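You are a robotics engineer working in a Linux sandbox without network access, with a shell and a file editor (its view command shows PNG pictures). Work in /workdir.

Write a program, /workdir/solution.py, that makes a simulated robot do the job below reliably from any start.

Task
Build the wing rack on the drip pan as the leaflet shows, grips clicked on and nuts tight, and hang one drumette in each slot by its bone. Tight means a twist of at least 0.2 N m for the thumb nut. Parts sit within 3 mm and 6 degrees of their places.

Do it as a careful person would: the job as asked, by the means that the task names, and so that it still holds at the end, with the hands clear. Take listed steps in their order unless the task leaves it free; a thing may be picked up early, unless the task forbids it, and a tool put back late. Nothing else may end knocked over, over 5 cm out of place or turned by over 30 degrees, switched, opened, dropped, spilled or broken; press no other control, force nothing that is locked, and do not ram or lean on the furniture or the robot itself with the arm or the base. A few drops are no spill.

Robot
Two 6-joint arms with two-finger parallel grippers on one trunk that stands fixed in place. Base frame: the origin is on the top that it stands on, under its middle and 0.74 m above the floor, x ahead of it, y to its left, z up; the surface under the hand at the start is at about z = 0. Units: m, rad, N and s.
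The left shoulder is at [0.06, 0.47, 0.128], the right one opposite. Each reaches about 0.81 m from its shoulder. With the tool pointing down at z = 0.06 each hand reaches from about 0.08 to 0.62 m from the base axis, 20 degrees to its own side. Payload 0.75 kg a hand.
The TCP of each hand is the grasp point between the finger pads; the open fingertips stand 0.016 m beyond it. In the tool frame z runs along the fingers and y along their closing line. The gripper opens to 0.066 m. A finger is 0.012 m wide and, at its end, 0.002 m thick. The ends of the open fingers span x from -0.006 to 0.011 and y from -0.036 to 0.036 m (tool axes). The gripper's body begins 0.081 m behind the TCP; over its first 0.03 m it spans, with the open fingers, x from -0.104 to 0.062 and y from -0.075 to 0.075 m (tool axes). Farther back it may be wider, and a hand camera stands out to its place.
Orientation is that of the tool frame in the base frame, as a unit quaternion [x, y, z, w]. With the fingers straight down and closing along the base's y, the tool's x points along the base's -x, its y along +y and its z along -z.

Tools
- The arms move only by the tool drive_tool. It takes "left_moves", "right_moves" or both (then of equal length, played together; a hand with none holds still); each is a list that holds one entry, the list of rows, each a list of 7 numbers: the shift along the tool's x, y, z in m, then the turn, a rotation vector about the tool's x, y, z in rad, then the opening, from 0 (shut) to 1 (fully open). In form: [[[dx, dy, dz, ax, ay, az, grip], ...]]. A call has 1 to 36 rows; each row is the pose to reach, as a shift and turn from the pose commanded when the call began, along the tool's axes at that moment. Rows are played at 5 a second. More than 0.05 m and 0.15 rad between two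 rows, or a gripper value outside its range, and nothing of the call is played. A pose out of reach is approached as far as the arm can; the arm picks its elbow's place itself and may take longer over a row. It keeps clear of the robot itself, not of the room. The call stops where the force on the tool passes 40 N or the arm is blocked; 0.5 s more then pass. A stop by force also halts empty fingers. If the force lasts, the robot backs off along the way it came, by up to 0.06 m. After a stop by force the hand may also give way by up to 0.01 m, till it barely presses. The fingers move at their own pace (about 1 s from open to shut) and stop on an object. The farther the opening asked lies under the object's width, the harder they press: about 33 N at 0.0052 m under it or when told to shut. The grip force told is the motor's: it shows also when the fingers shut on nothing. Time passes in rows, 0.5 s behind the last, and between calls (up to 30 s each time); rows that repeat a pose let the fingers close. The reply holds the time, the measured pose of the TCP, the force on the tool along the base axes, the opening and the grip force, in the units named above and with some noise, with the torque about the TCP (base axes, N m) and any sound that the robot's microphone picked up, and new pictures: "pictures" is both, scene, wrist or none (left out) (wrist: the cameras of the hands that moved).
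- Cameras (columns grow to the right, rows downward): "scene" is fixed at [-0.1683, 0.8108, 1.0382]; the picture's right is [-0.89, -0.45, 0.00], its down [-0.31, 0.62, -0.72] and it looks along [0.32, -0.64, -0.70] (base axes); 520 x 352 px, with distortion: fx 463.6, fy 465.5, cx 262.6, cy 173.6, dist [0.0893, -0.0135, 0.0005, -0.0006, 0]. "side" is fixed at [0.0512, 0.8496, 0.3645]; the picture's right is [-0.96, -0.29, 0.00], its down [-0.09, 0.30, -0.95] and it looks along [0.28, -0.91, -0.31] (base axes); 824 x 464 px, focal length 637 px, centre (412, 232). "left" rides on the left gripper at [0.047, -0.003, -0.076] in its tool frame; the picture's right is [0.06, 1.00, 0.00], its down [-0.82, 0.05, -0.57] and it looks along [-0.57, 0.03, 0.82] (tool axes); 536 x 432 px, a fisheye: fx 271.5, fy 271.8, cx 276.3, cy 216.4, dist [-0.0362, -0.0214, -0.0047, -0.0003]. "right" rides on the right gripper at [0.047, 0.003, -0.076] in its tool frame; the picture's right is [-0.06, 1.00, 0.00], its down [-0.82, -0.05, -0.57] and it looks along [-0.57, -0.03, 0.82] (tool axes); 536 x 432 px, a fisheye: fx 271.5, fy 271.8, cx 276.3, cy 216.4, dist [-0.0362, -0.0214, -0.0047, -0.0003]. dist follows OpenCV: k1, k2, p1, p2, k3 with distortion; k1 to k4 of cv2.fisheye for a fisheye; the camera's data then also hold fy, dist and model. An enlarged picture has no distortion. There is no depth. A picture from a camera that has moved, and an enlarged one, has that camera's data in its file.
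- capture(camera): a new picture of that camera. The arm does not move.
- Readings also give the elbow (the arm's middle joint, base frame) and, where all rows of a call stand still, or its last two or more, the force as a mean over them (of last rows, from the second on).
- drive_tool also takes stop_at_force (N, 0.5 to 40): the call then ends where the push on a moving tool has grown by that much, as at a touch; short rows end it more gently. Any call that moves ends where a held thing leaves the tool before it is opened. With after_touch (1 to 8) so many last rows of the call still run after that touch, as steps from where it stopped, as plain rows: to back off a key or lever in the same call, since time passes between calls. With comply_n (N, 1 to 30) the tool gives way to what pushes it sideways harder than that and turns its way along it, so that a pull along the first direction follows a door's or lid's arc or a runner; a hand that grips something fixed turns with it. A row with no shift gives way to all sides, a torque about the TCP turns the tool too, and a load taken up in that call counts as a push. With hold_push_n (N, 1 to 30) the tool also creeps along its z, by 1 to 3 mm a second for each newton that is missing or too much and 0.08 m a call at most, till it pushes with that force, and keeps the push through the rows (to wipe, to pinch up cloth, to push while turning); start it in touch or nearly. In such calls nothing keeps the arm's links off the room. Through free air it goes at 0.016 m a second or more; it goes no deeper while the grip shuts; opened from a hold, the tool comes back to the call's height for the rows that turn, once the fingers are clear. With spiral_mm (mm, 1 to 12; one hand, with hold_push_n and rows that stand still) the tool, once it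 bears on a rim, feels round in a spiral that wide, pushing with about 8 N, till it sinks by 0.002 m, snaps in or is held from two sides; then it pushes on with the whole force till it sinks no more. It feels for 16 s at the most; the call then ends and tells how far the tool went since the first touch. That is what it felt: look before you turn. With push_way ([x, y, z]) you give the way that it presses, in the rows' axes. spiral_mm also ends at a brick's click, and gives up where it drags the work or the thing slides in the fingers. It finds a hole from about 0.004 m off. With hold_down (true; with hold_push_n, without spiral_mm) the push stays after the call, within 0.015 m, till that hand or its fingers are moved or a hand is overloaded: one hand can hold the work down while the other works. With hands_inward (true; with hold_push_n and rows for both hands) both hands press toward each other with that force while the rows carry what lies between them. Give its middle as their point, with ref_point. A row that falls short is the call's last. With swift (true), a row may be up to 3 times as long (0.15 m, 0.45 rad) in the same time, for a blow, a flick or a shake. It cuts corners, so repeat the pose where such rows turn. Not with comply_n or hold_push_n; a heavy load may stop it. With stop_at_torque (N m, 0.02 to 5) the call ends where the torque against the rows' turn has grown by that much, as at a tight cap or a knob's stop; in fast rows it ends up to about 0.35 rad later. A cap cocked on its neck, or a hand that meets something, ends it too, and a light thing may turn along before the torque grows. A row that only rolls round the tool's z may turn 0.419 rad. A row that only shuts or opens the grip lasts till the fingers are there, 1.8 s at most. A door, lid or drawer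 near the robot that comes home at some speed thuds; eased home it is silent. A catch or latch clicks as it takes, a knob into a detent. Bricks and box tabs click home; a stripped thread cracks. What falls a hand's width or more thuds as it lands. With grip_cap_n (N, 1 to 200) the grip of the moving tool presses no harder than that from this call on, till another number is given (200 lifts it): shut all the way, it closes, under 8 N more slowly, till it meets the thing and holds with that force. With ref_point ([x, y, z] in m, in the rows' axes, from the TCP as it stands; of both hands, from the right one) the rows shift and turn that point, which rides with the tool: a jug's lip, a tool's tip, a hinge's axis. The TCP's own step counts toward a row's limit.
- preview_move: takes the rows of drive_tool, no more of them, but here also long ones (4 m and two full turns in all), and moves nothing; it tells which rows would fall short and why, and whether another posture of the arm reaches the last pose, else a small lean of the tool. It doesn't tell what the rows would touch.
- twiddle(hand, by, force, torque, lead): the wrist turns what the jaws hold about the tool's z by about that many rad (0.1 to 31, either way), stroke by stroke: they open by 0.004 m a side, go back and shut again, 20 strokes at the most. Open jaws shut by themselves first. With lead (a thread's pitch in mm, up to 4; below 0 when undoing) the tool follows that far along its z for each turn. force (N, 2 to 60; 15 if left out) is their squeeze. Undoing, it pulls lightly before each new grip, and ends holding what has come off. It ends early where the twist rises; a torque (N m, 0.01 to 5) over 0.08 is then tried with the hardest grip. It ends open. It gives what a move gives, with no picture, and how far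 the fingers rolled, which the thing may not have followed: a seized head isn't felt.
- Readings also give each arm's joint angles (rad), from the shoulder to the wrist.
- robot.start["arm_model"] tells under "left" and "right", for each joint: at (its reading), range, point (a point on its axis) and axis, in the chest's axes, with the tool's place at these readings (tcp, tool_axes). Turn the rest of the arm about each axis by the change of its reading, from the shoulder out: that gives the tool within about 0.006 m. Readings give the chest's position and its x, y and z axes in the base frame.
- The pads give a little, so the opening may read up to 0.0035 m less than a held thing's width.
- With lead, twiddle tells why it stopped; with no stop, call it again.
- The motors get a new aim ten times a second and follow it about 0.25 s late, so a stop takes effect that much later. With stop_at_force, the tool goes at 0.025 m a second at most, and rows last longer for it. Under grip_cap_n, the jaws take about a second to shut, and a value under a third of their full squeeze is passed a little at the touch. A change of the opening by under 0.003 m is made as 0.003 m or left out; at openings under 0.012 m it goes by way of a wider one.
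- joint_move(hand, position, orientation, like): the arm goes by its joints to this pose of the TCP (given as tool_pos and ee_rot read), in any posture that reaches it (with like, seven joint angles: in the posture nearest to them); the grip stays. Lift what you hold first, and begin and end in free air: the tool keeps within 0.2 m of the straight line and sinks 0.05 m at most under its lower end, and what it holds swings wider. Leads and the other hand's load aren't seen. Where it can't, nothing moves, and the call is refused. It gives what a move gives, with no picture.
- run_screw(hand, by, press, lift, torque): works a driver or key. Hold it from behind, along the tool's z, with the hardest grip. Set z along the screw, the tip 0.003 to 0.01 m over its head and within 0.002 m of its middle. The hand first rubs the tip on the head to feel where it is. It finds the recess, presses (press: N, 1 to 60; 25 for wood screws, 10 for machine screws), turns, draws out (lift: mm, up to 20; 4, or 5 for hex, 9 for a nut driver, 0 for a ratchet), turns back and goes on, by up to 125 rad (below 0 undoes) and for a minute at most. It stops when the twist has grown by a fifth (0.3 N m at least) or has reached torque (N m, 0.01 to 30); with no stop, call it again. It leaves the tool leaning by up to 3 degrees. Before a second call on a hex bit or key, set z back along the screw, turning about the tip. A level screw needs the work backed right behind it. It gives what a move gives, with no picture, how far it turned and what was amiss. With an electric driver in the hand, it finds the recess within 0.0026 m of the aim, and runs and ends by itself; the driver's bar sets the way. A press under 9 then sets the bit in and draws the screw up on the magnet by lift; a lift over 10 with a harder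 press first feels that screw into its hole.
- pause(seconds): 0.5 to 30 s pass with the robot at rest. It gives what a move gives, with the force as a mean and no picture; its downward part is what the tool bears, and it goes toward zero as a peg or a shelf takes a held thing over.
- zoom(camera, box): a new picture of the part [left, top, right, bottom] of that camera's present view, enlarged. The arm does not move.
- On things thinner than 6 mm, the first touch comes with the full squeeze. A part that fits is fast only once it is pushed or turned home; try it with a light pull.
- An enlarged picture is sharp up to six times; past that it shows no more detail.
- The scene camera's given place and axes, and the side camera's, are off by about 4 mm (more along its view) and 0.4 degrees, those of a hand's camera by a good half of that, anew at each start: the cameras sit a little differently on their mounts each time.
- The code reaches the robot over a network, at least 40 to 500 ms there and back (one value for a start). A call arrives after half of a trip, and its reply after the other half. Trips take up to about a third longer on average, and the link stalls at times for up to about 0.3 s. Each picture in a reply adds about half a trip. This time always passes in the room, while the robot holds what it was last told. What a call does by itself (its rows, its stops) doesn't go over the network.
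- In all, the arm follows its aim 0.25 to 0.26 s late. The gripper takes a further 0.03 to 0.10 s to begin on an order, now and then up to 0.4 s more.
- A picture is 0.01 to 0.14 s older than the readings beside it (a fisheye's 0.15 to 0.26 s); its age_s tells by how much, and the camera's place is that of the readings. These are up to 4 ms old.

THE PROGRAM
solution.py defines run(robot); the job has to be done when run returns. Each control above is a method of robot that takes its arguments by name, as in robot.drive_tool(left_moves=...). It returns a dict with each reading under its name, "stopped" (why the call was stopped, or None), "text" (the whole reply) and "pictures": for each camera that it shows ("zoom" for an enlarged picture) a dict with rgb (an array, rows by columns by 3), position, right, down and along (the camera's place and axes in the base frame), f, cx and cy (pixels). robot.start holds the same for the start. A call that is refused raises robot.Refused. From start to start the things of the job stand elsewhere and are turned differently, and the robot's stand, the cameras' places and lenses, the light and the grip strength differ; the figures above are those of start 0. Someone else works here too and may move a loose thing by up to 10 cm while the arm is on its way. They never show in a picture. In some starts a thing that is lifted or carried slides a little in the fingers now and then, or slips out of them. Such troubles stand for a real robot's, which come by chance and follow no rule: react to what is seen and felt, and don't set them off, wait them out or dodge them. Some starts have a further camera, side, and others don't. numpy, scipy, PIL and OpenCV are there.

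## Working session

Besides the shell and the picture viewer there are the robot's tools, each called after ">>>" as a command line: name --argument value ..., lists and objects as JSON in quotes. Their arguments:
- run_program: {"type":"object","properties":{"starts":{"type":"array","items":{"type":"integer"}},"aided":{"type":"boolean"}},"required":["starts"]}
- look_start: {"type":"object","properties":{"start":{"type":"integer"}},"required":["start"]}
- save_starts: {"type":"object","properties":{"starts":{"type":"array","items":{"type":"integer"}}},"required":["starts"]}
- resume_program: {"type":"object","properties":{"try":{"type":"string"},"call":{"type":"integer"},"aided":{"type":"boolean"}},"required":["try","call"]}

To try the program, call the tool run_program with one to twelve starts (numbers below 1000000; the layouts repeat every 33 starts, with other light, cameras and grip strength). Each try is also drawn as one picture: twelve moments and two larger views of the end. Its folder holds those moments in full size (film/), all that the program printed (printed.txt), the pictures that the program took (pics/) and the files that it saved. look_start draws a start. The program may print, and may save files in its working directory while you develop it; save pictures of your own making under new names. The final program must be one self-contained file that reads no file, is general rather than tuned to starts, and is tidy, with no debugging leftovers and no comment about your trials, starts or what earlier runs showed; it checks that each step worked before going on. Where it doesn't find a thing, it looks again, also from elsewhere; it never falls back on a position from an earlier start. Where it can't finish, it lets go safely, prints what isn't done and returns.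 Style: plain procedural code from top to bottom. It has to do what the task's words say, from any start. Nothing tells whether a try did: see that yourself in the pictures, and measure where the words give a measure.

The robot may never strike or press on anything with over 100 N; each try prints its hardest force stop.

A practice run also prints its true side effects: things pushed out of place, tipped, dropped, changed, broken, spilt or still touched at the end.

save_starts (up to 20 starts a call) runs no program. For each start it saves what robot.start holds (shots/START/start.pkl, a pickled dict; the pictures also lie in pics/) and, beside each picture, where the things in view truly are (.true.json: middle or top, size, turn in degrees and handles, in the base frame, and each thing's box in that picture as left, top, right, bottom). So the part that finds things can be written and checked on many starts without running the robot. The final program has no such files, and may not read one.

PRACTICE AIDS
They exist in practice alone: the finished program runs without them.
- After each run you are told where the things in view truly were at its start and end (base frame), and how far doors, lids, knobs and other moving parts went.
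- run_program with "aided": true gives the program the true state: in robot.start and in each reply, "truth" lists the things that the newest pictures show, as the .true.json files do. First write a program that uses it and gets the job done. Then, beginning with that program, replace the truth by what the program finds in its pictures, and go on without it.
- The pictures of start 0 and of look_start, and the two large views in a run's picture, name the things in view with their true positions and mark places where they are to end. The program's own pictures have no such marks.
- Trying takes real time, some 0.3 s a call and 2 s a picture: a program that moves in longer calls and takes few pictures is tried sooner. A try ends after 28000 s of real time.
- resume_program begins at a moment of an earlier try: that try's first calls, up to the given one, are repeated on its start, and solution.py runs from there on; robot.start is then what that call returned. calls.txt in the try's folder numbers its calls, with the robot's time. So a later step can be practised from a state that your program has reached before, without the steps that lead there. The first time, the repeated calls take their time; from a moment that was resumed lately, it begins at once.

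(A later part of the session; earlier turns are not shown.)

>>> run_program --starts '[240,241,242,243,244,245,246,247,248,249]'

```text
start 240: the program ran to its end; ended at 1633 s after 900 calls; force stops 0; side effects: none; picture: runs/043_start240/film.png
truly, at the start (base frame, m): drip pan middle [0.264, 0.071, 0.019], turned -89.0 degrees; steam cup middle [0.042, -0.122, 0.014], turned 37.0 degrees; rack post middle [0.313, -0.135, 0.07], turned -90.0 degrees; rack post middle [0.401, -0.135, 0.07], turned -90.0 degrees; slotted rack plate middle [0.271, 0.281, 0.03], turned -89.0 degrees; glazed drumette middle [0.241, 0.505, 0.047], turned 72.0 degrees; glazed drumette middle [0.221, 0.446, 0.047], turned 139.0 degrees; glazed drumette middle [0.303, 0.484, 0.047], turned -154.0 degrees; glazed drumette middle [0.284, 0.425, 0.047], turned -87.0 degrees; glazed drumette middle [0.367, 0.464, 0.047], turned -20.0 degrees; glazed drumette middle [0.348, 0.405, 0.047], turned 47.0 degrees; glazed drumette middle [0.148, -0.258, 0.047], turned 112.0 degrees; glazed drumette middle [0.138, -0.32, 0.047], turned 179.0 degrees; glazed drumette middle [0.213, -0.269, 0.047], turned -114.0 degrees; glazed drumette middle [0.204, -0.33, 0.047], turned -47.0 degrees; glazed drumette middle [0.279, -0.278, 0.047], turned 20.0 degrees
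truly, at the end (base frame, m): drip pan middle [0.236, 0.067, 0.019], turned -94.0 degrees; steam cup middle [0.237, 0.066, 0.018], turned 63.0 degrees; rack post middle [0.101, 0.076, 0.066], turned -95.0 degrees; rack post middle [0.371, 0.058, 0.066], turned -4.0 degrees; slotted rack plate middle [0.236, 0.068, 0.121], turned -94.0 degrees; glazed drumette middle [0.175, 0.101, 0.088], turned -37.0 degrees; glazed drumette middle [0.134, 0.104, 0.088], turned 14.0 degrees; glazed drumette middle [0.218, 0.099, 0.088], turned 116.0 degrees; glazed drumette middle [0.343, 0.09, 0.088], turned -169.0 degrees; glazed drumette middle [0.26, 0.094, 0.088], turned -114.0 degrees; glazed drumette middle [0.301, 0.092, 0.088], turned -33.0 degrees; glazed drumette middle [0.215, 0.041, 0.088], turned 53.0 degrees; glazed drumette middle [0.131, 0.046, 0.088], turned 36.0 degrees; glazed drumette middle [0.298, 0.033, 0.088], turned -124.0 degrees; glazed drumette middle [0.257, 0.036, 0.088], turned -95.0 degrees; glazed drumette middle [0.341, 0.031, 0.088], turned 28.0 degrees
The rack is built and all twelve drumettes hang.

start 241: the program ran to its end; ended at 1975 s after 986 calls; force stops 0; side effects: none; picture: runs/043_start241/film.png
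truly, at the start (base frame, m): drip pan middle [0.373, 0.06, 0.019], turned -90.0 degrees; steam cup middle [0.132, 0.086, 0.014], turned -167.0 degrees; rack post middle [0.342, -0.131, 0.07], turned -91.0 degrees; rack post middle [0.43, -0.133, 0.07], turned -91.0 degrees; slotted rack plate middle [0.348, 0.257, 0.03], turned -88.0 degrees; glazed drumette middle [0.223, 0.441, 0.047], turned 101.0 degrees; glazed drumette middle [0.234, 0.379, 0.047], turned 168.0 degrees; glazed drumette middle [0.287, 0.452, 0.047], turned -125.0 degrees; glazed drumette middle [0.299, 0.391, 0.047], turned -58.0 degrees; glazed drumette middle [0.353, 0.464, 0.047], turned 9.0 degrees; glazed drumette middle [0.364, 0.404, 0.047], turned 76.0 degrees; glazed drumette middle [0.289, -0.26, 0.047], turned 106.0 degrees; glazed drumette middle [0.272, -0.32, 0.047], turned 173.0 degrees; glazed drumette middle [0.352, -0.278, 0.047], turned -120.0 degrees; glazed drumette middle [0.337, -0.338, 0.047], turned -53.0 degrees; glazed drumette middle [0.417, -0.295, 0.047], turned 14.0 degrees
truly, at the end (base frame, m): drip pan middle [0.251, 0.049, 0.019], turned -90.0 degrees; steam cup middle [0.252, 0.049, 0.018], turned -136.0 degrees; rack post middle [0.115, 0.049, 0.066], turned -92.0 degrees; rack post middle [0.387, 0.049, 0.066], turned -1.0 degrees; slotted rack plate middle [0.251, 0.05, 0.121], turned -90.0 degrees; glazed drumette middle [0.147, 0.079, 0.088], turned -4.0 degrees; glazed drumette middle [0.356, 0.079, 0.088], turned 118.0 degrees; glazed drumette middle [0.23, 0.079, 0.088], turned 170.0 degrees; glazed drumette middle [0.273, 0.077, 0.088], turned -92.0 degrees; glazed drumette middle [0.189, 0.079, 0.088], turned -88.0 degrees; glazed drumette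 middle [0.315, 0.079, 0.088], turned -3.0 degrees; glazed drumette middle [0.145, 0.021, 0.088], turned 173.0 degrees; glazed drumette middle [0.27, 0.02, 0.088], turned -127.0 degrees; glazed drumette middle [0.355, 0.02, 0.088], turned -119.0 degrees; glazed drumette middle [0.23, 0.021, 0.088], turned -24.0 degrees; glazed drumette middle [0.314, 0.021, 0.088], turned 59.0 degrees
Trouble: a nut is not where it was
Trouble: a nut is not where it was
Trouble: a nut is not where it was
Trouble: a nut is not where it was
The rack is built and all twelve drumettes hang.

start 242: the program ran to its end; ended at 1266 s after 803 calls; force stops 0; side effects: none; picture: runs/043_start242/film.png
truly, at the start (base frame, m): drip pan middle [0.353, -0.039, 0.019], turned -89.0 degrees; steam cup middle [0.206, -0.237, 0.02], turned -29.0 degrees; rack post middle [0.407, -0.231, 0.07], turned -92.0 degrees; rack post middle [0.495, -0.234, 0.07], turned -92.0 degrees; slotted rack plate middle [0.358, 0.156, 0.03], turned -90.0 degrees; glazed drumette middle [0.225, 0.345, 0.047], turned 88.0 degrees; glazed drumette middle [0.222, 0.282, 0.047], turned 155.0 degrees; glazed drumette middle [0.291, 0.341, 0.047], turned -138.0 degrees; glazed drumette middle [0.289, 0.279, 0.047], turned -71.0 degrees; glazed drumette middle [0.358, 0.339, 0.047], turned -4.0 degrees; glazed drumette middle [0.355, 0.277, 0.047], turned 63.0 degrees; glazed drumette middle [0.255, -0.409, 0.047], turned 133.0 degrees; glazed drumette middle [0.267, -0.471, 0.047], turned -160.0 degrees; glazed drumette middle [0.32, -0.397, 0.047], turned -93.0 degrees; glazed drumette middle [0.333, -0.457, 0.047], turned -26.0 degrees; glazed drumette middle [0.385, -0.383, 0.047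], turned 41.0 degrees
truly, at the end (base frame, m): drip pan middle [0.261, -0.045, 0.019], turned -88.0 degrees; steam cup middle [0.261, -0.046, 0.018], turned -24.0 degrees; rack post middle [0.125, -0.049, 0.066], turned 1.0 degrees; rack post middle [0.397, -0.042, 0.066], turned -1.0 degrees; slotted rack plate middle [0.26, -0.045, 0.121], turned -89.0 degrees; glazed drumette middle [0.155, -0.017, 0.088], turned 13.0 degrees; glazed drumette middle [0.238, -0.015, 0.088], turned 120.0 degrees; glazed drumette middle [0.281, -0.015, 0.088], turned -153.0 degrees; glazed drumette middle [0.323, -0.014, 0.088], turned -119.0 degrees; glazed drumette middle [0.197, -0.017, 0.088], turned -32.0 degrees; glazed drumette middle [0.365, -0.013, 0.088], turned 65.0 degrees; glazed drumette middle [0.324, -0.074, 0.088], turned 159.0 degrees; glazed drumette middle [0.24, -0.076, 0.088], turned -90.0 degrees; glazed drumette middle [0.366, -0.073, 0.088], turned -59.0 degrees; glazed drumette middle [0.283, -0.076, 0.088], turned 36.0 degrees; glazed drumette middle [0.157, -0.078, 0.088], turned 119.0 degrees
The rack is built and all twelve drumettes hang.

start 243: the program ran to its end; ended at 1360 s after 822 calls; force stops 0; side effects: none; picture: runs/043_start243/film.png
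truly, at the start (base frame, m): drip pan middle [0.367, 0.066, 0.019], turned -88.0 degrees; steam cup middle [0.158, -0.021, 0.014], turned -77.0 degrees; rack post middle [0.413, -0.135, 0.07], turned -90.0 degrees; rack post middle [0.501, -0.135, 0.07], turned -90.0 degrees; slotted rack plate middle [0.29, 0.252, 0.03], turned -89.0 degrees; glazed drumette middle [0.254, 0.511, 0.047], turned 64.0 degrees; glazed drumette middle [0.226, 0.456, 0.047], turned 131.0 degrees; glazed drumette middle [0.312, 0.481, 0.047], turned -162.0 degrees; glazed drumette middle [0.285, 0.425, 0.047], turned -95.0 degrees; glazed drumette middle [0.372, 0.452, 0.047], turned -28.0 degrees; glazed drumette middle [0.345, 0.397, 0.047], turned 39.0 degrees; glazed drumette middle [0.27, -0.277, 0.047], turned 95.0 degrees; glazed drumette middle [0.242, -0.333, 0.047], turned 162.0 degrees; glazed drumette middle [0.329, -0.306, 0.047], turned -131.0 degrees; glazed drumette middle [0.303, -0.362, 0.047], turned -64.0 degrees; glazed drumette middle [0.389, -0.334, 0.047], turned 3.0 degrees
truly, at the end (base frame, m): drip pan middle [0.231, 0.066, 0.019], turned -93.0 degrees; steam cup middle [0.231, 0.066, 0.018], turned -52.0 degrees; rack post middle [0.095, 0.074, 0.066], turned -95.0 degrees; rack post middle [0.367, 0.058, 0.066], turned -5.0 degrees; slotted rack plate middle [0.232, 0.067, 0.121], turned -93.0 degrees; glazed drumette middle [0.172, 0.098, 0.088], turned -4.0 degrees; glazed drumette middle [0.129, 0.101, 0.088], turned -3.0 degrees; glazed drumette middle [0.213, 0.098, 0.088], turned 147.0 degrees; glazed drumette middle [0.339, 0.09, 0.088], turned -171.0 degrees; glazed drumette middle [0.296, 0.091, 0.088], turned -120.0 degrees; glazed drumette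 middle [0.256, 0.094, 0.088], turned -32.0 degrees; glazed drumette middle [0.292, 0.035, 0.088], turned 120.0 degrees; glazed drumette middle [0.125, 0.044, 0.088], turned -179.0 degrees; glazed drumette middle [0.336, 0.032, 0.088], turned -123.0 degrees; glazed drumette middle [0.21, 0.039, 0.088], turned -8.0 degrees; glazed drumette middle [0.251, 0.037, 0.088], turned 28.0 degrees
The rack is built and all twelve drumettes hang.

start 244: the program ran to its end; ended at 1348 s after 837 calls; force stops 0; side effects: none; picture: runs/043_start244/film.png
truly, at the start (base frame, m): drip pan middle [0.371, 0.063, 0.019], turned -91.0 degrees; steam cup middle [0.116, 0.025, 0.014], turned -157.0 degrees; rack post middle [0.407, -0.122, 0.07], turned -88.0 degrees; rack post middle [0.495, -0.119, 0.07], turned -88.0 degrees; slotted rack plate middle [0.379, 0.262, 0.03], turned -90.0 degrees; glazed drumette middle [0.307, 0.477, 0.047], turned 81.0 degrees; glazed drumette middle [0.297, 0.416, 0.047], turned 148.0 degrees; glazed drumette middle [0.372, 0.467, 0.047], turned -145.0 degrees; glazed drumette middle [0.363, 0.405, 0.047], turned -78.0 degrees; glazed drumette middle [0.438, 0.457, 0.047], turned -11.0 degrees; glazed drumette middle [0.429, 0.396, 0.047], turned 56.0 degrees; glazed drumette middle [0.225, -0.303, 0.047], turned 136.0 degrees; glazed drumette middle [0.241, -0.364, 0.047], turned -157.0 degrees; glazed drumette middle [0.29, -0.287, 0.047], turned -90.0 degrees; glazed drumette middle [0.306, -0.347, 0.047], turned -23.0 degrees; glazed drumette middle [0.354, -0.27, 0.047], turned 44.0 degrees
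truly, at the end (base frame, m): drip pan middle [0.251, 0.052, 0.019], turned -92.0 degrees; steam cup middle [0.252, 0.052, 0.018], turned 171.0 degrees; rack post middle [0.116, 0.056, 0.066], turned -94.0 degrees; rack post middle [0.387, 0.048, 0.066], turned -2.0 degrees; slotted rack plate middle [0.252, 0.053, 0.121], turned -92.0 degrees; glazed drumette middle [0.276, 0.08, 0.088], turned -9.0 degrees; glazed drumette middle [0.149, 0.087, 0.088], turned 32.0 degrees; glazed drumette middle [0.232, 0.083, 0.088], turned 116.0 degrees; glazed drumette middle [0.358, 0.078, 0.088], turned -149.0 degrees; glazed drumette middle [0.191, 0.083, 0.088], turned -88.0 degrees; glazed drumette middle [0.317, 0.079, 0.088], turned -60.0 degrees; glazed drumette middle [0.145, 0.027, 0.088], turned 171.0 degrees; glazed drumette middle [0.187, 0.026, 0.088], turned -120.0 degrees; glazed drumette middle [0.356, 0.02, 0.088], turned -67.0 degrees; glazed drumette middle [0.229, 0.025, 0.088], turned 33.0 degrees; glazed drumette middle [0.314, 0.023, 0.088], turned 85.0 degrees
Trouble: a nut is not where it was
The rack is built and all twelve drumettes hang.

start 245: the program ran to its end; ended at 1761 s after 968 calls; force stops 0; side effects: none; picture: runs/043_start245/film.png
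truly, at the start (base frame, m): drip pan middle [0.352, 0.051, 0.019], turned -90.0 degrees; steam cup middle [0.126, 0.081, 0.014], turned 89.0 degrees; rack post middle [0.395, -0.13, 0.07], turned -90.0 degrees; rack post middle [0.483, -0.13, 0.07], turned -90.0 degrees; slotted rack plate middle [0.373, 0.256, 0.03], turned -88.0 degrees; glazed drumette middle [0.356, 0.462, 0.047], turned 80.0 degrees; glazed drumette middle [0.344, 0.401, 0.047], turned 147.0 degrees; glazed drumette middle [0.42, 0.45, 0.047], turned -146.0 degrees; glazed drumette middle [0.41, 0.388, 0.047], turned -79.0 degrees; glazed drumette middle [0.486, 0.438, 0.047], turned -12.0 degrees; glazed drumette middle [0.475, 0.378, 0.047], turned 55.0 degrees; glazed drumette middle [0.289, -0.29, 0.047], turned 111.0 degrees; glazed drumette middle [0.278, -0.352, 0.047], turned 178.0 degrees; glazed drumette middle [0.354, -0.303, 0.047], turned -115.0 degrees; glazed drumette middle [0.344, -0.364, 0.047], turned -48.0 degrees; glazed drumette middle [0.419, -0.313, 0.047], turned 19.0 degrees
truly, at the end (base frame, m): drip pan middle [0.25, 0.045, 0.019], turned -93.0 degrees; steam cup middle [0.25, 0.046, 0.018], turned 118.0 degrees; rack post middle [0.115, 0.052, 0.066], turned -94.0 degrees; rack post middle [0.385, 0.038, 0.066], turned -3.0 degrees; slotted rack plate middle [0.25, 0.044, 0.121], turned -93.0 degrees; glazed drumette middle [0.273, 0.074, 0.088], turned 19.0 degrees; glazed drumette middle [0.314, 0.073, 0.088], turned 35.0 degrees; glazed drumette middle [0.231, 0.076, 0.088], turned 120.0 degrees; glazed drumette middle [0.147, 0.08, 0.088], turned -2.0 degrees; glazed drumette middle [0.189, 0.077, 0.088], turned -90.0 degrees; glazed drumette middle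 [0.356, 0.069, 0.088], turned -35.0 degrees; glazed drumette middle [0.311, 0.011, 0.088], turned 156.0 degrees; glazed drumette middle [0.227, 0.015, 0.088], turned -149.0 degrees; glazed drumette middle [0.354, 0.009, 0.088], turned -92.0 degrees; glazed drumette middle [0.188, 0.017, 0.087], turned 8.0 degrees; glazed drumette middle [0.271, 0.014, 0.088], turned 53.0 degrees
Trouble: the left hand was stopped: stopped in row 6 (left hand): the held thing left the tool; the commanded pose is now the measured one
Trouble: the left hand was stopped: stopped in row 19 (left hand): the held thing left the tool; the commanded pose is now the measured one
The rack is built and all twelve drumettes hang.

start 246: the program ran to its end; ended at 1542 s after 856 calls; force stops 0; side effects: none; picture: runs/043_start246/film.png
truly, at the start (base frame, m): drip pan middle [0.328, 0.069, 0.019], turned -89.0 degrees; steam cup middle [0.401, -0.442, 0.014], turned 23.0 degrees; rack post middle [0.419, -0.132, 0.07], turned -89.0 degrees; rack post middle [0.507, -0.131, 0.07], turned -89.0 degrees; slotted rack plate middle [0.339, 0.264, 0.03], turned -90.0 degrees; glazed drumette middle [0.245, 0.461, 0.047], turned 110.0 degrees; glazed drumette middle [0.265, 0.403, 0.047], turned 177.0 degrees; glazed drumette middle [0.307, 0.483, 0.047], turned -116.0 degrees; glazed drumette middle [0.328, 0.425, 0.047], turned -49.0 degrees; glazed drumette middle [0.369, 0.506, 0.047], turned 18.0 degrees; glazed drumette middle [0.39, 0.448, 0.047], turned 85.0 degrees; glazed drumette middle [0.272, -0.258, 0.047], turned 121.0 degrees; glazed drumette middle [0.272, -0.321, 0.047], turned -172.0 degrees; glazed drumette middle [0.338, -0.259, 0.047],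 turned -105.0 degrees; glazed drumette middle [0.339, -0.321, 0.047], turned -38.0 degrees; glazed drumette middle [0.405, -0.259, 0.047], turned 29.0 degrees
truly, at the end (base frame, m): drip pan middle [0.234, 0.056, 0.019], turned -93.0 degrees; steam cup middle [0.234, 0.057, 0.018], turned 110.0 degrees; rack post middle [0.098, 0.063, 0.066], turned -4.0 degrees; rack post middle [0.37, 0.049, 0.066], turned -4.0 degrees; slotted rack plate middle [0.234, 0.056, 0.121], turned -92.0 degrees; glazed drumette middle [0.257, 0.085, 0.088], turned 28.0 degrees; glazed drumette middle [0.131, 0.09, 0.088], turned 92.0 degrees; glazed drumette middle [0.214, 0.086, 0.088], turned 175.0 degrees; glazed drumette middle [0.341, 0.081, 0.088], turned -119.0 degrees; glazed drumette middle [0.173, 0.087, 0.088], turned -62.0 degrees; glazed drumette middle [0.3, 0.082, 0.088], turned -37.0 degrees; glazed drumette middle [0.126, 0.032, 0.088], turned -156.0 degrees; glazed drumette middle [0.252, 0.027, 0.088], turned 179.0 degrees; glazed drumette middle [0.338, 0.022, 0.088], turned -92.0 degrees; glazed drumette middle [0.211, 0.028, 0.088], turned 1.0 degrees; glazed drumette middle [0.296, 0.025, 0.088], turned 58.0 degrees
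The rack is built and all twelve drumettes hang.

start 247: the program ran to its end; ended at 1555 s after 889 calls; force stops 0; side effects: none; picture: runs/043_start247/film.png
truly, at the start (base frame, m): drip pan middle [0.37, 0.064, 0.019], turned -90.0 degrees; steam cup middle [0.146, -0.338, 0.014], turned -163.0 degrees; rack post middle [0.413, -0.135, 0.07], turned -90.0 degrees; rack post middle [0.501, -0.135, 0.07], turned -90.0 degrees; slotted rack plate middle [0.326, 0.26, 0.03], turned -91.0 degrees; glazed drumette middle [0.29, 0.491, 0.047], turned 70.0 degrees; glazed drumette middle [0.268, 0.432, 0.047], turned 137.0 degrees; glazed drumette middle [0.351, 0.468, 0.047], turned -156.0 degrees; glazed drumette middle [0.331, 0.409, 0.047], turned -89.0 degrees; glazed drumette middle [0.414, 0.446, 0.047], turned -22.0 degrees; glazed drumette middle [0.394, 0.388, 0.047], turned 45.0 degrees; glazed drumette middle [0.272, -0.259, 0.047], turned 121.0 degrees; glazed drumette middle [0.271, -0.321, 0.047], turned -172.0 degrees; glazed drumette middle [0.338, -0.26, 0.047], turned -105.0 degrees; glazed drumette middle [0.338, -0.321, 0.047], turned -38.0 degrees; glazed drumette middle [0.404, -0.259, 0.047], turned 29.0 degrees
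truly, at the end (base frame, m): drip pan middle [0.24, 0.061, 0.019], turned -93.0 degrees; steam cup middle [0.24, 0.061, 0.018], turned 14.0 degrees; rack post middle [0.104, 0.068, 0.066], turned -5.0 degrees; rack post middle [0.375, 0.053, 0.066], turned -3.0 degrees; slotted rack plate middle [0.24, 0.062, 0.121], turned -93.0 degrees; glazed drumette middle [0.18, 0.094, 0.088], turned -8.0 degrees; glazed drumette middle [0.306, 0.088, 0.088], turned 58.0 degrees; glazed drumette middle [0.221, 0.093, 0.088], turned 145.0 degrees; glazed drumette middle [0.347, 0.085, 0.088], turned -138.0 degrees; glazed drumette middle [0.262, 0.089, 0.088], turned -121.0 degrees; glazed drumette middle [0.137, 0.097, 0.088], turned -30.0 degrees; glazed drumette middle [0.135, 0.037, 0.088], turned -179.0 degrees; glazed drumette middle [0.26, 0.031, 0.088], turned 178.0 degrees; glazed drumette middle [0.344, 0.026, 0.088], turned -92.0 degrees; glazed drumette middle [0.219, 0.033, 0.088], turned 1.0 degrees; glazed drumette middle [0.302, 0.03, 0.088], turned 55.0 degrees
The rack is built and all twelve drumettes hang.

start 248: the program ran to its end; ended at 2293 s after 968 calls; force stops 0; side effects: none; picture: runs/043_start248/film.png
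truly, at the start (base frame, m): drip pan middle [0.373, -0.04, 0.019], turned -90.0 degrees; steam cup middle [0.276, -0.536, 0.014], turned -142.0 degrees; rack post middle [0.413, -0.235, 0.07], turned -90.0 degrees; rack post middle [0.501, -0.235, 0.07], turned -90.0 degrees; slotted rack plate middle [0.336, 0.17, 0.03], turned -89.0 degrees; glazed drumette middle [0.286, 0.361, 0.047], turned 89.0 degrees; glazed drumette middle [0.284, 0.298, 0.047], turned 156.0 degrees; glazed drumette middle [0.351, 0.358, 0.047], turned -137.0 degrees; glazed drumette middle [0.351, 0.296, 0.047], turned -70.0 degrees; glazed drumette middle [0.418, 0.357, 0.047], turned -3.0 degrees; glazed drumette middle [0.417, 0.296, 0.047], turned 64.0 degrees; glazed drumette middle [0.272, -0.358, 0.047], turned 121.0 degrees; glazed drumette middle [0.272, -0.421, 0.047], turned -172.0 degrees; glazed drumette middle [0.338, -0.359, 0.047], turned -105.0 degrees; glazed drumette middle [0.339, -0.421, 0.047], turned -38.0 degrees; glazed drumette middle [0.405, -0.359, 0.047], turned 29.0 degrees
truly, at the end (base frame, m): drip pan middle [0.25, -0.044, 0.019], turned -88.0 degrees; steam cup middle [0.249, -0.045, 0.018], turned -49.0 degrees; rack post middle [0.114, -0.049, 0.066], turned 1.0 degrees; rack post middle [0.386, -0.039, 0.066], turned 2.0 degrees; slotted rack plate middle [0.249, -0.044, 0.121], turned -88.0 degrees; glazed drumette middle [0.286, 0.361, 0.047], turned 89.0 degrees; glazed drumette middle [0.284, 0.298, 0.047], turned 156.0 degrees; glazed drumette middle [0.351, 0.358, 0.047], turned -137.0 degrees; glazed drumette middle [0.351, 0.296, 0.047], turned -70.0 degrees; glazed drumette middle [0.418, 0.357, 0.047], turned -3.0 degrees; glazed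 drumette middle [0.417, 0.296, 0.047], turned 64.0 degrees; glazed drumette middle [0.272, -0.359, 0.047], turned 121.0 degrees; glazed drumette middle [0.272, -0.421, 0.047], turned -172.0 degrees; glazed drumette middle [0.338, -0.36, 0.047], turned -105.0 degrees; glazed drumette middle [0.339, -0.421, 0.047], turned -38.0 degrees; glazed drumette middle [0.405, -0.359, 0.047], turned 29.0 degrees
Trouble: a nut is not where it was
Trouble: a nut is not where it was
Trouble: the right hand was stopped: stopped in row 7 (right hand): the held thing left the tool; the commanded pose is now the measured one
Trouble: a nut is not to be seen
Trouble: a nut is not to be seen
Trouble: a nut is not to be seen
Trouble: no nut can be taken hold of
Trouble: a nut is not to be seen
Trouble: no nut can be taken hold of
Not done: nut 2, left drumette 1, left drumette 2, left drumette 3, left drumette 4, left drumette 5, left drumette 6, right drumette 1, right drumette 2, right drumette 3, right drumette 4, right drumette 5, right drumette 6, last look at left drumette 1, last look at left drumette 2, last look at left drumette 3, last look at left drumette 4, last look at left drumette 5, last look at left drumette 6, last look at right drumette 1, last look at right drumette 2, last look at right drumette 3, last look at right drumette 4, last look at right drumette 5, last look at right drumette 6

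start 249: the program ran to its end; ended at 1752 s after 936 calls; force stops 0; side effects: none; picture: runs/043_start249/film.png
truly, at the start (base frame, m): drip pan middle [0.373, -0.04, 0.019], turned -90.0 degrees; steam cup middle [0.555, -0.347, 0.014], turned -25.0 degrees; rack post middle [0.413, -0.235, 0.07], turned -90.0 degrees; rack post middle [0.501, -0.235, 0.07], turned -90.0 degrees; slotted rack plate middle [0.345, 0.164, 0.03], turned -98.0 degrees; glazed drumette middle [0.35, 0.364, 0.047], turned 91.0 degrees; glazed drumette middle [0.351, 0.302, 0.047], turned 158.0 degrees; glazed drumette middle [0.416, 0.365, 0.047], turned -135.0 degrees; glazed drumette middle [0.418, 0.303, 0.047], turned -68.0 degrees; glazed drumette middle [0.482, 0.367, 0.047], turned -1.0 degrees; glazed drumette middle [0.484, 0.305, 0.047], turned 66.0 degrees; glazed drumette middle [0.237, -0.376, 0.047], turned 104.0 degrees; glazed drumette middle [0.218, -0.436, 0.047], turned 171.0 degrees; glazed drumette middle [0.3, -0.397, 0.047], turned -122.0 degrees; glazed drumette middle [0.282, -0.456, 0.047], turned -55.0 degrees; glazed drumette middle [0.364, -0.415, 0.047], turned 12.0 degrees
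truly, at the end (base frame, m): drip pan middle [0.257, -0.042, 0.019], turned -88.0 degrees; steam cup middle [0.257, -0.043, 0.018], turned -51.0 degrees; rack post middle [0.121, -0.047, 0.066], turned 1.0 degrees; rack post middle [0.392, -0.037, 0.066], turned 1.0 degrees; slotted rack plate middle [0.257, -0.041, 0.121], turned -88.0 degrees; glazed drumette middle [0.194, -0.014, 0.088], turned 32.0 degrees; glazed drumette middle [0.319, -0.01, 0.088], turned 120.0 degrees; glazed drumette middle [0.236, -0.013, 0.088], turned 156.0 degrees; glazed drumette middle [0.362, -0.009, 0.088], turned -91.0 degrees; glazed drumette middle [0.153, -0.017, 0.088], turned -62.0 degrees; glazed drumette middle [0.278, -0.011, 0.088], turned 65.0 degrees; glazed drumette middle [0.363, -0.065, 0.088], turned 152.0 degrees; glazed drumette middle [0.153, -0.075, 0.088], turned -87.0 degrees; glazed drumette middle [0.321, -0.068, 0.088], turned -91.0 degrees; glazed drumette middle [0.238, -0.07, 0.088], turned 36.0 degrees; glazed drumette middle [0.279, -0.068, 0.088], turned 122.0 degrees
The rack is built and all twelve drumettes hang.
```

```bash
cd /workdir && python sm.py 043
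```

```text
240(L9) F31 grip1:t1e2S grip2:t2e1S cup:t1e1 pan:t1 post1:t1e1 post2:t1e3J plate:t1e1J nut1:t3e1 tw[11 30 24 34 36 36] nut2:t4e1 tw[29 29 33 28 30 24 10 25 26 31]  | last max [2.  1.6 1.6] real 2551
241(L10) F33 grip1:t1e1S grip2:t2e1S cup:t1e1 pan:t1 post1:t1e1 post2:t1e1J plate:t1e1 nut1:t3e1 tw[27 28  7 20 32 32 35 26 16 29] nut2:t4e1RRRRRRRRRRRR tw[28 32 37 44] !a nut is not where it was!a nut is not where it was!a nut is not where it was!a nut is not where it was  | last max [1.2 1.1 6.1] real 3114
242(L11) F31 grip1:t1e1S grip2:t1e1S cup:t1e1 pan:t1 post1:t1e1 post2:t1e1 plate:t1e1 nut1:t3e1 tw[24 32 31 29 20 14  4 22 32 32] nut2:t3e1 tw[19 13 25 31 34 41 35]  | last max [1.6 2.2 2. ] real 2119
243(L12) F33 grip1:t1e1S grip2:t1e1S cup:t1e1 pan:t1 post1:t1e1 post2:t1e1 plate:t1e1 nut1:t3e1 tw[28 33 39 42] nut2:t4e1 tw[21 29 36 31 41]  | last max [2.7 1.5 1.8] real 2270
244(L13) F33 grip1:t1e1S grip2:t2e1S cup:t1e1 pan:t1 post1:t1e1 post2:t1e1J plate:t1e1 nut1:t3e1R tw[29 42 33 14 16 30 33  1  9 17] !a nut is not where it was nut2:t4e1 tw[25 16 28 31 34 36 36]  | last max [1.7 1.4 1.4] real 2226
245(L14) F33 grip1:t1e1S grip2:t2e1S cup:t1e1 pan:t1 post1:t1e1 post2:t1e2J plate:t1e1 nut1:t3e1 tw[29 33 33 28 10 35 41] nut2:t5e1 tw[22 25 24 29 28 34 38 40] !the left hand was stopped: stopped in row 6 (left hand): the held thing left the tool; the commanded pose is now the measured one leftd6:t3h1 !the left hand was stopped: stopped in row 19 (left hand): the held thing left the tool; the commanded pose is now the measured one  | last max [1.8 2.4 1.7] real 2764
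246(L15) F33 grip1:t1e1S grip2:t2e1S cup:t1e1 pan:t1 post1:t1e1 post2:t1e1 plate:t1e1 nut1:t3e1 tw[30 21 21 17 27 32 37 15 17 26] nut2:t4e1 tw[23 26 33 27 19 12 25 39 36]  | last max [3.2 0.9 2. ] real 2445
247(L16) F25 grip1:t2e1S grip2:t2e1S cup:t1e1 pan:t1 post1:t1e1 post2:t1e1 plate:t1e1J nut1:t5e1 tw[28 11 16 21 23 16 13 15 26 16|26 25 11 20 19 20 26 19 16 23] nut2:t4e1 tw[23 24 25 25 30 16 10 23 28 22]  | last max [2.7 1.9 1.7] real 2552
248(L17) F33 grip1:t1e1S grip2:t2e1S cup:t1e1 pan:t1 post1:t1e1 post2:t1e1 plate:t1e1 nut1:t3e1 tw[29 30 36 48] nut2:t2RRRRRRRRRRRRRRRRRRRRRRRRRRRRRRRRRRRRRRRRRRRRRRRRRRRRRRRR !a nut is not where it was!a nut is not where it was!the right hand was stopped: stopped in row 7 (right hand): the held thing left the tool; the commanded pose is now the measured one!a nut is not to be seen!a nut is not to be seen!a nut is not to be seen!no nut can be taken hold of!a nut is not to be seen!no nut can be taken hold of  real 3361
249(L18) F27 grip1:t1e1S grip2:t4e1S cup:t1e1 pan:t1 post1:t1e1 post2:t1e1 plate:t1e2J nut1:t3e1 tw[30 33 31 29 12 20 23 14 -4  6] nut2:t3e1 tw[32 32 29 31 13 16 21 18  2 11]  | last max [1.3 0.9 1.9] real 2708
```

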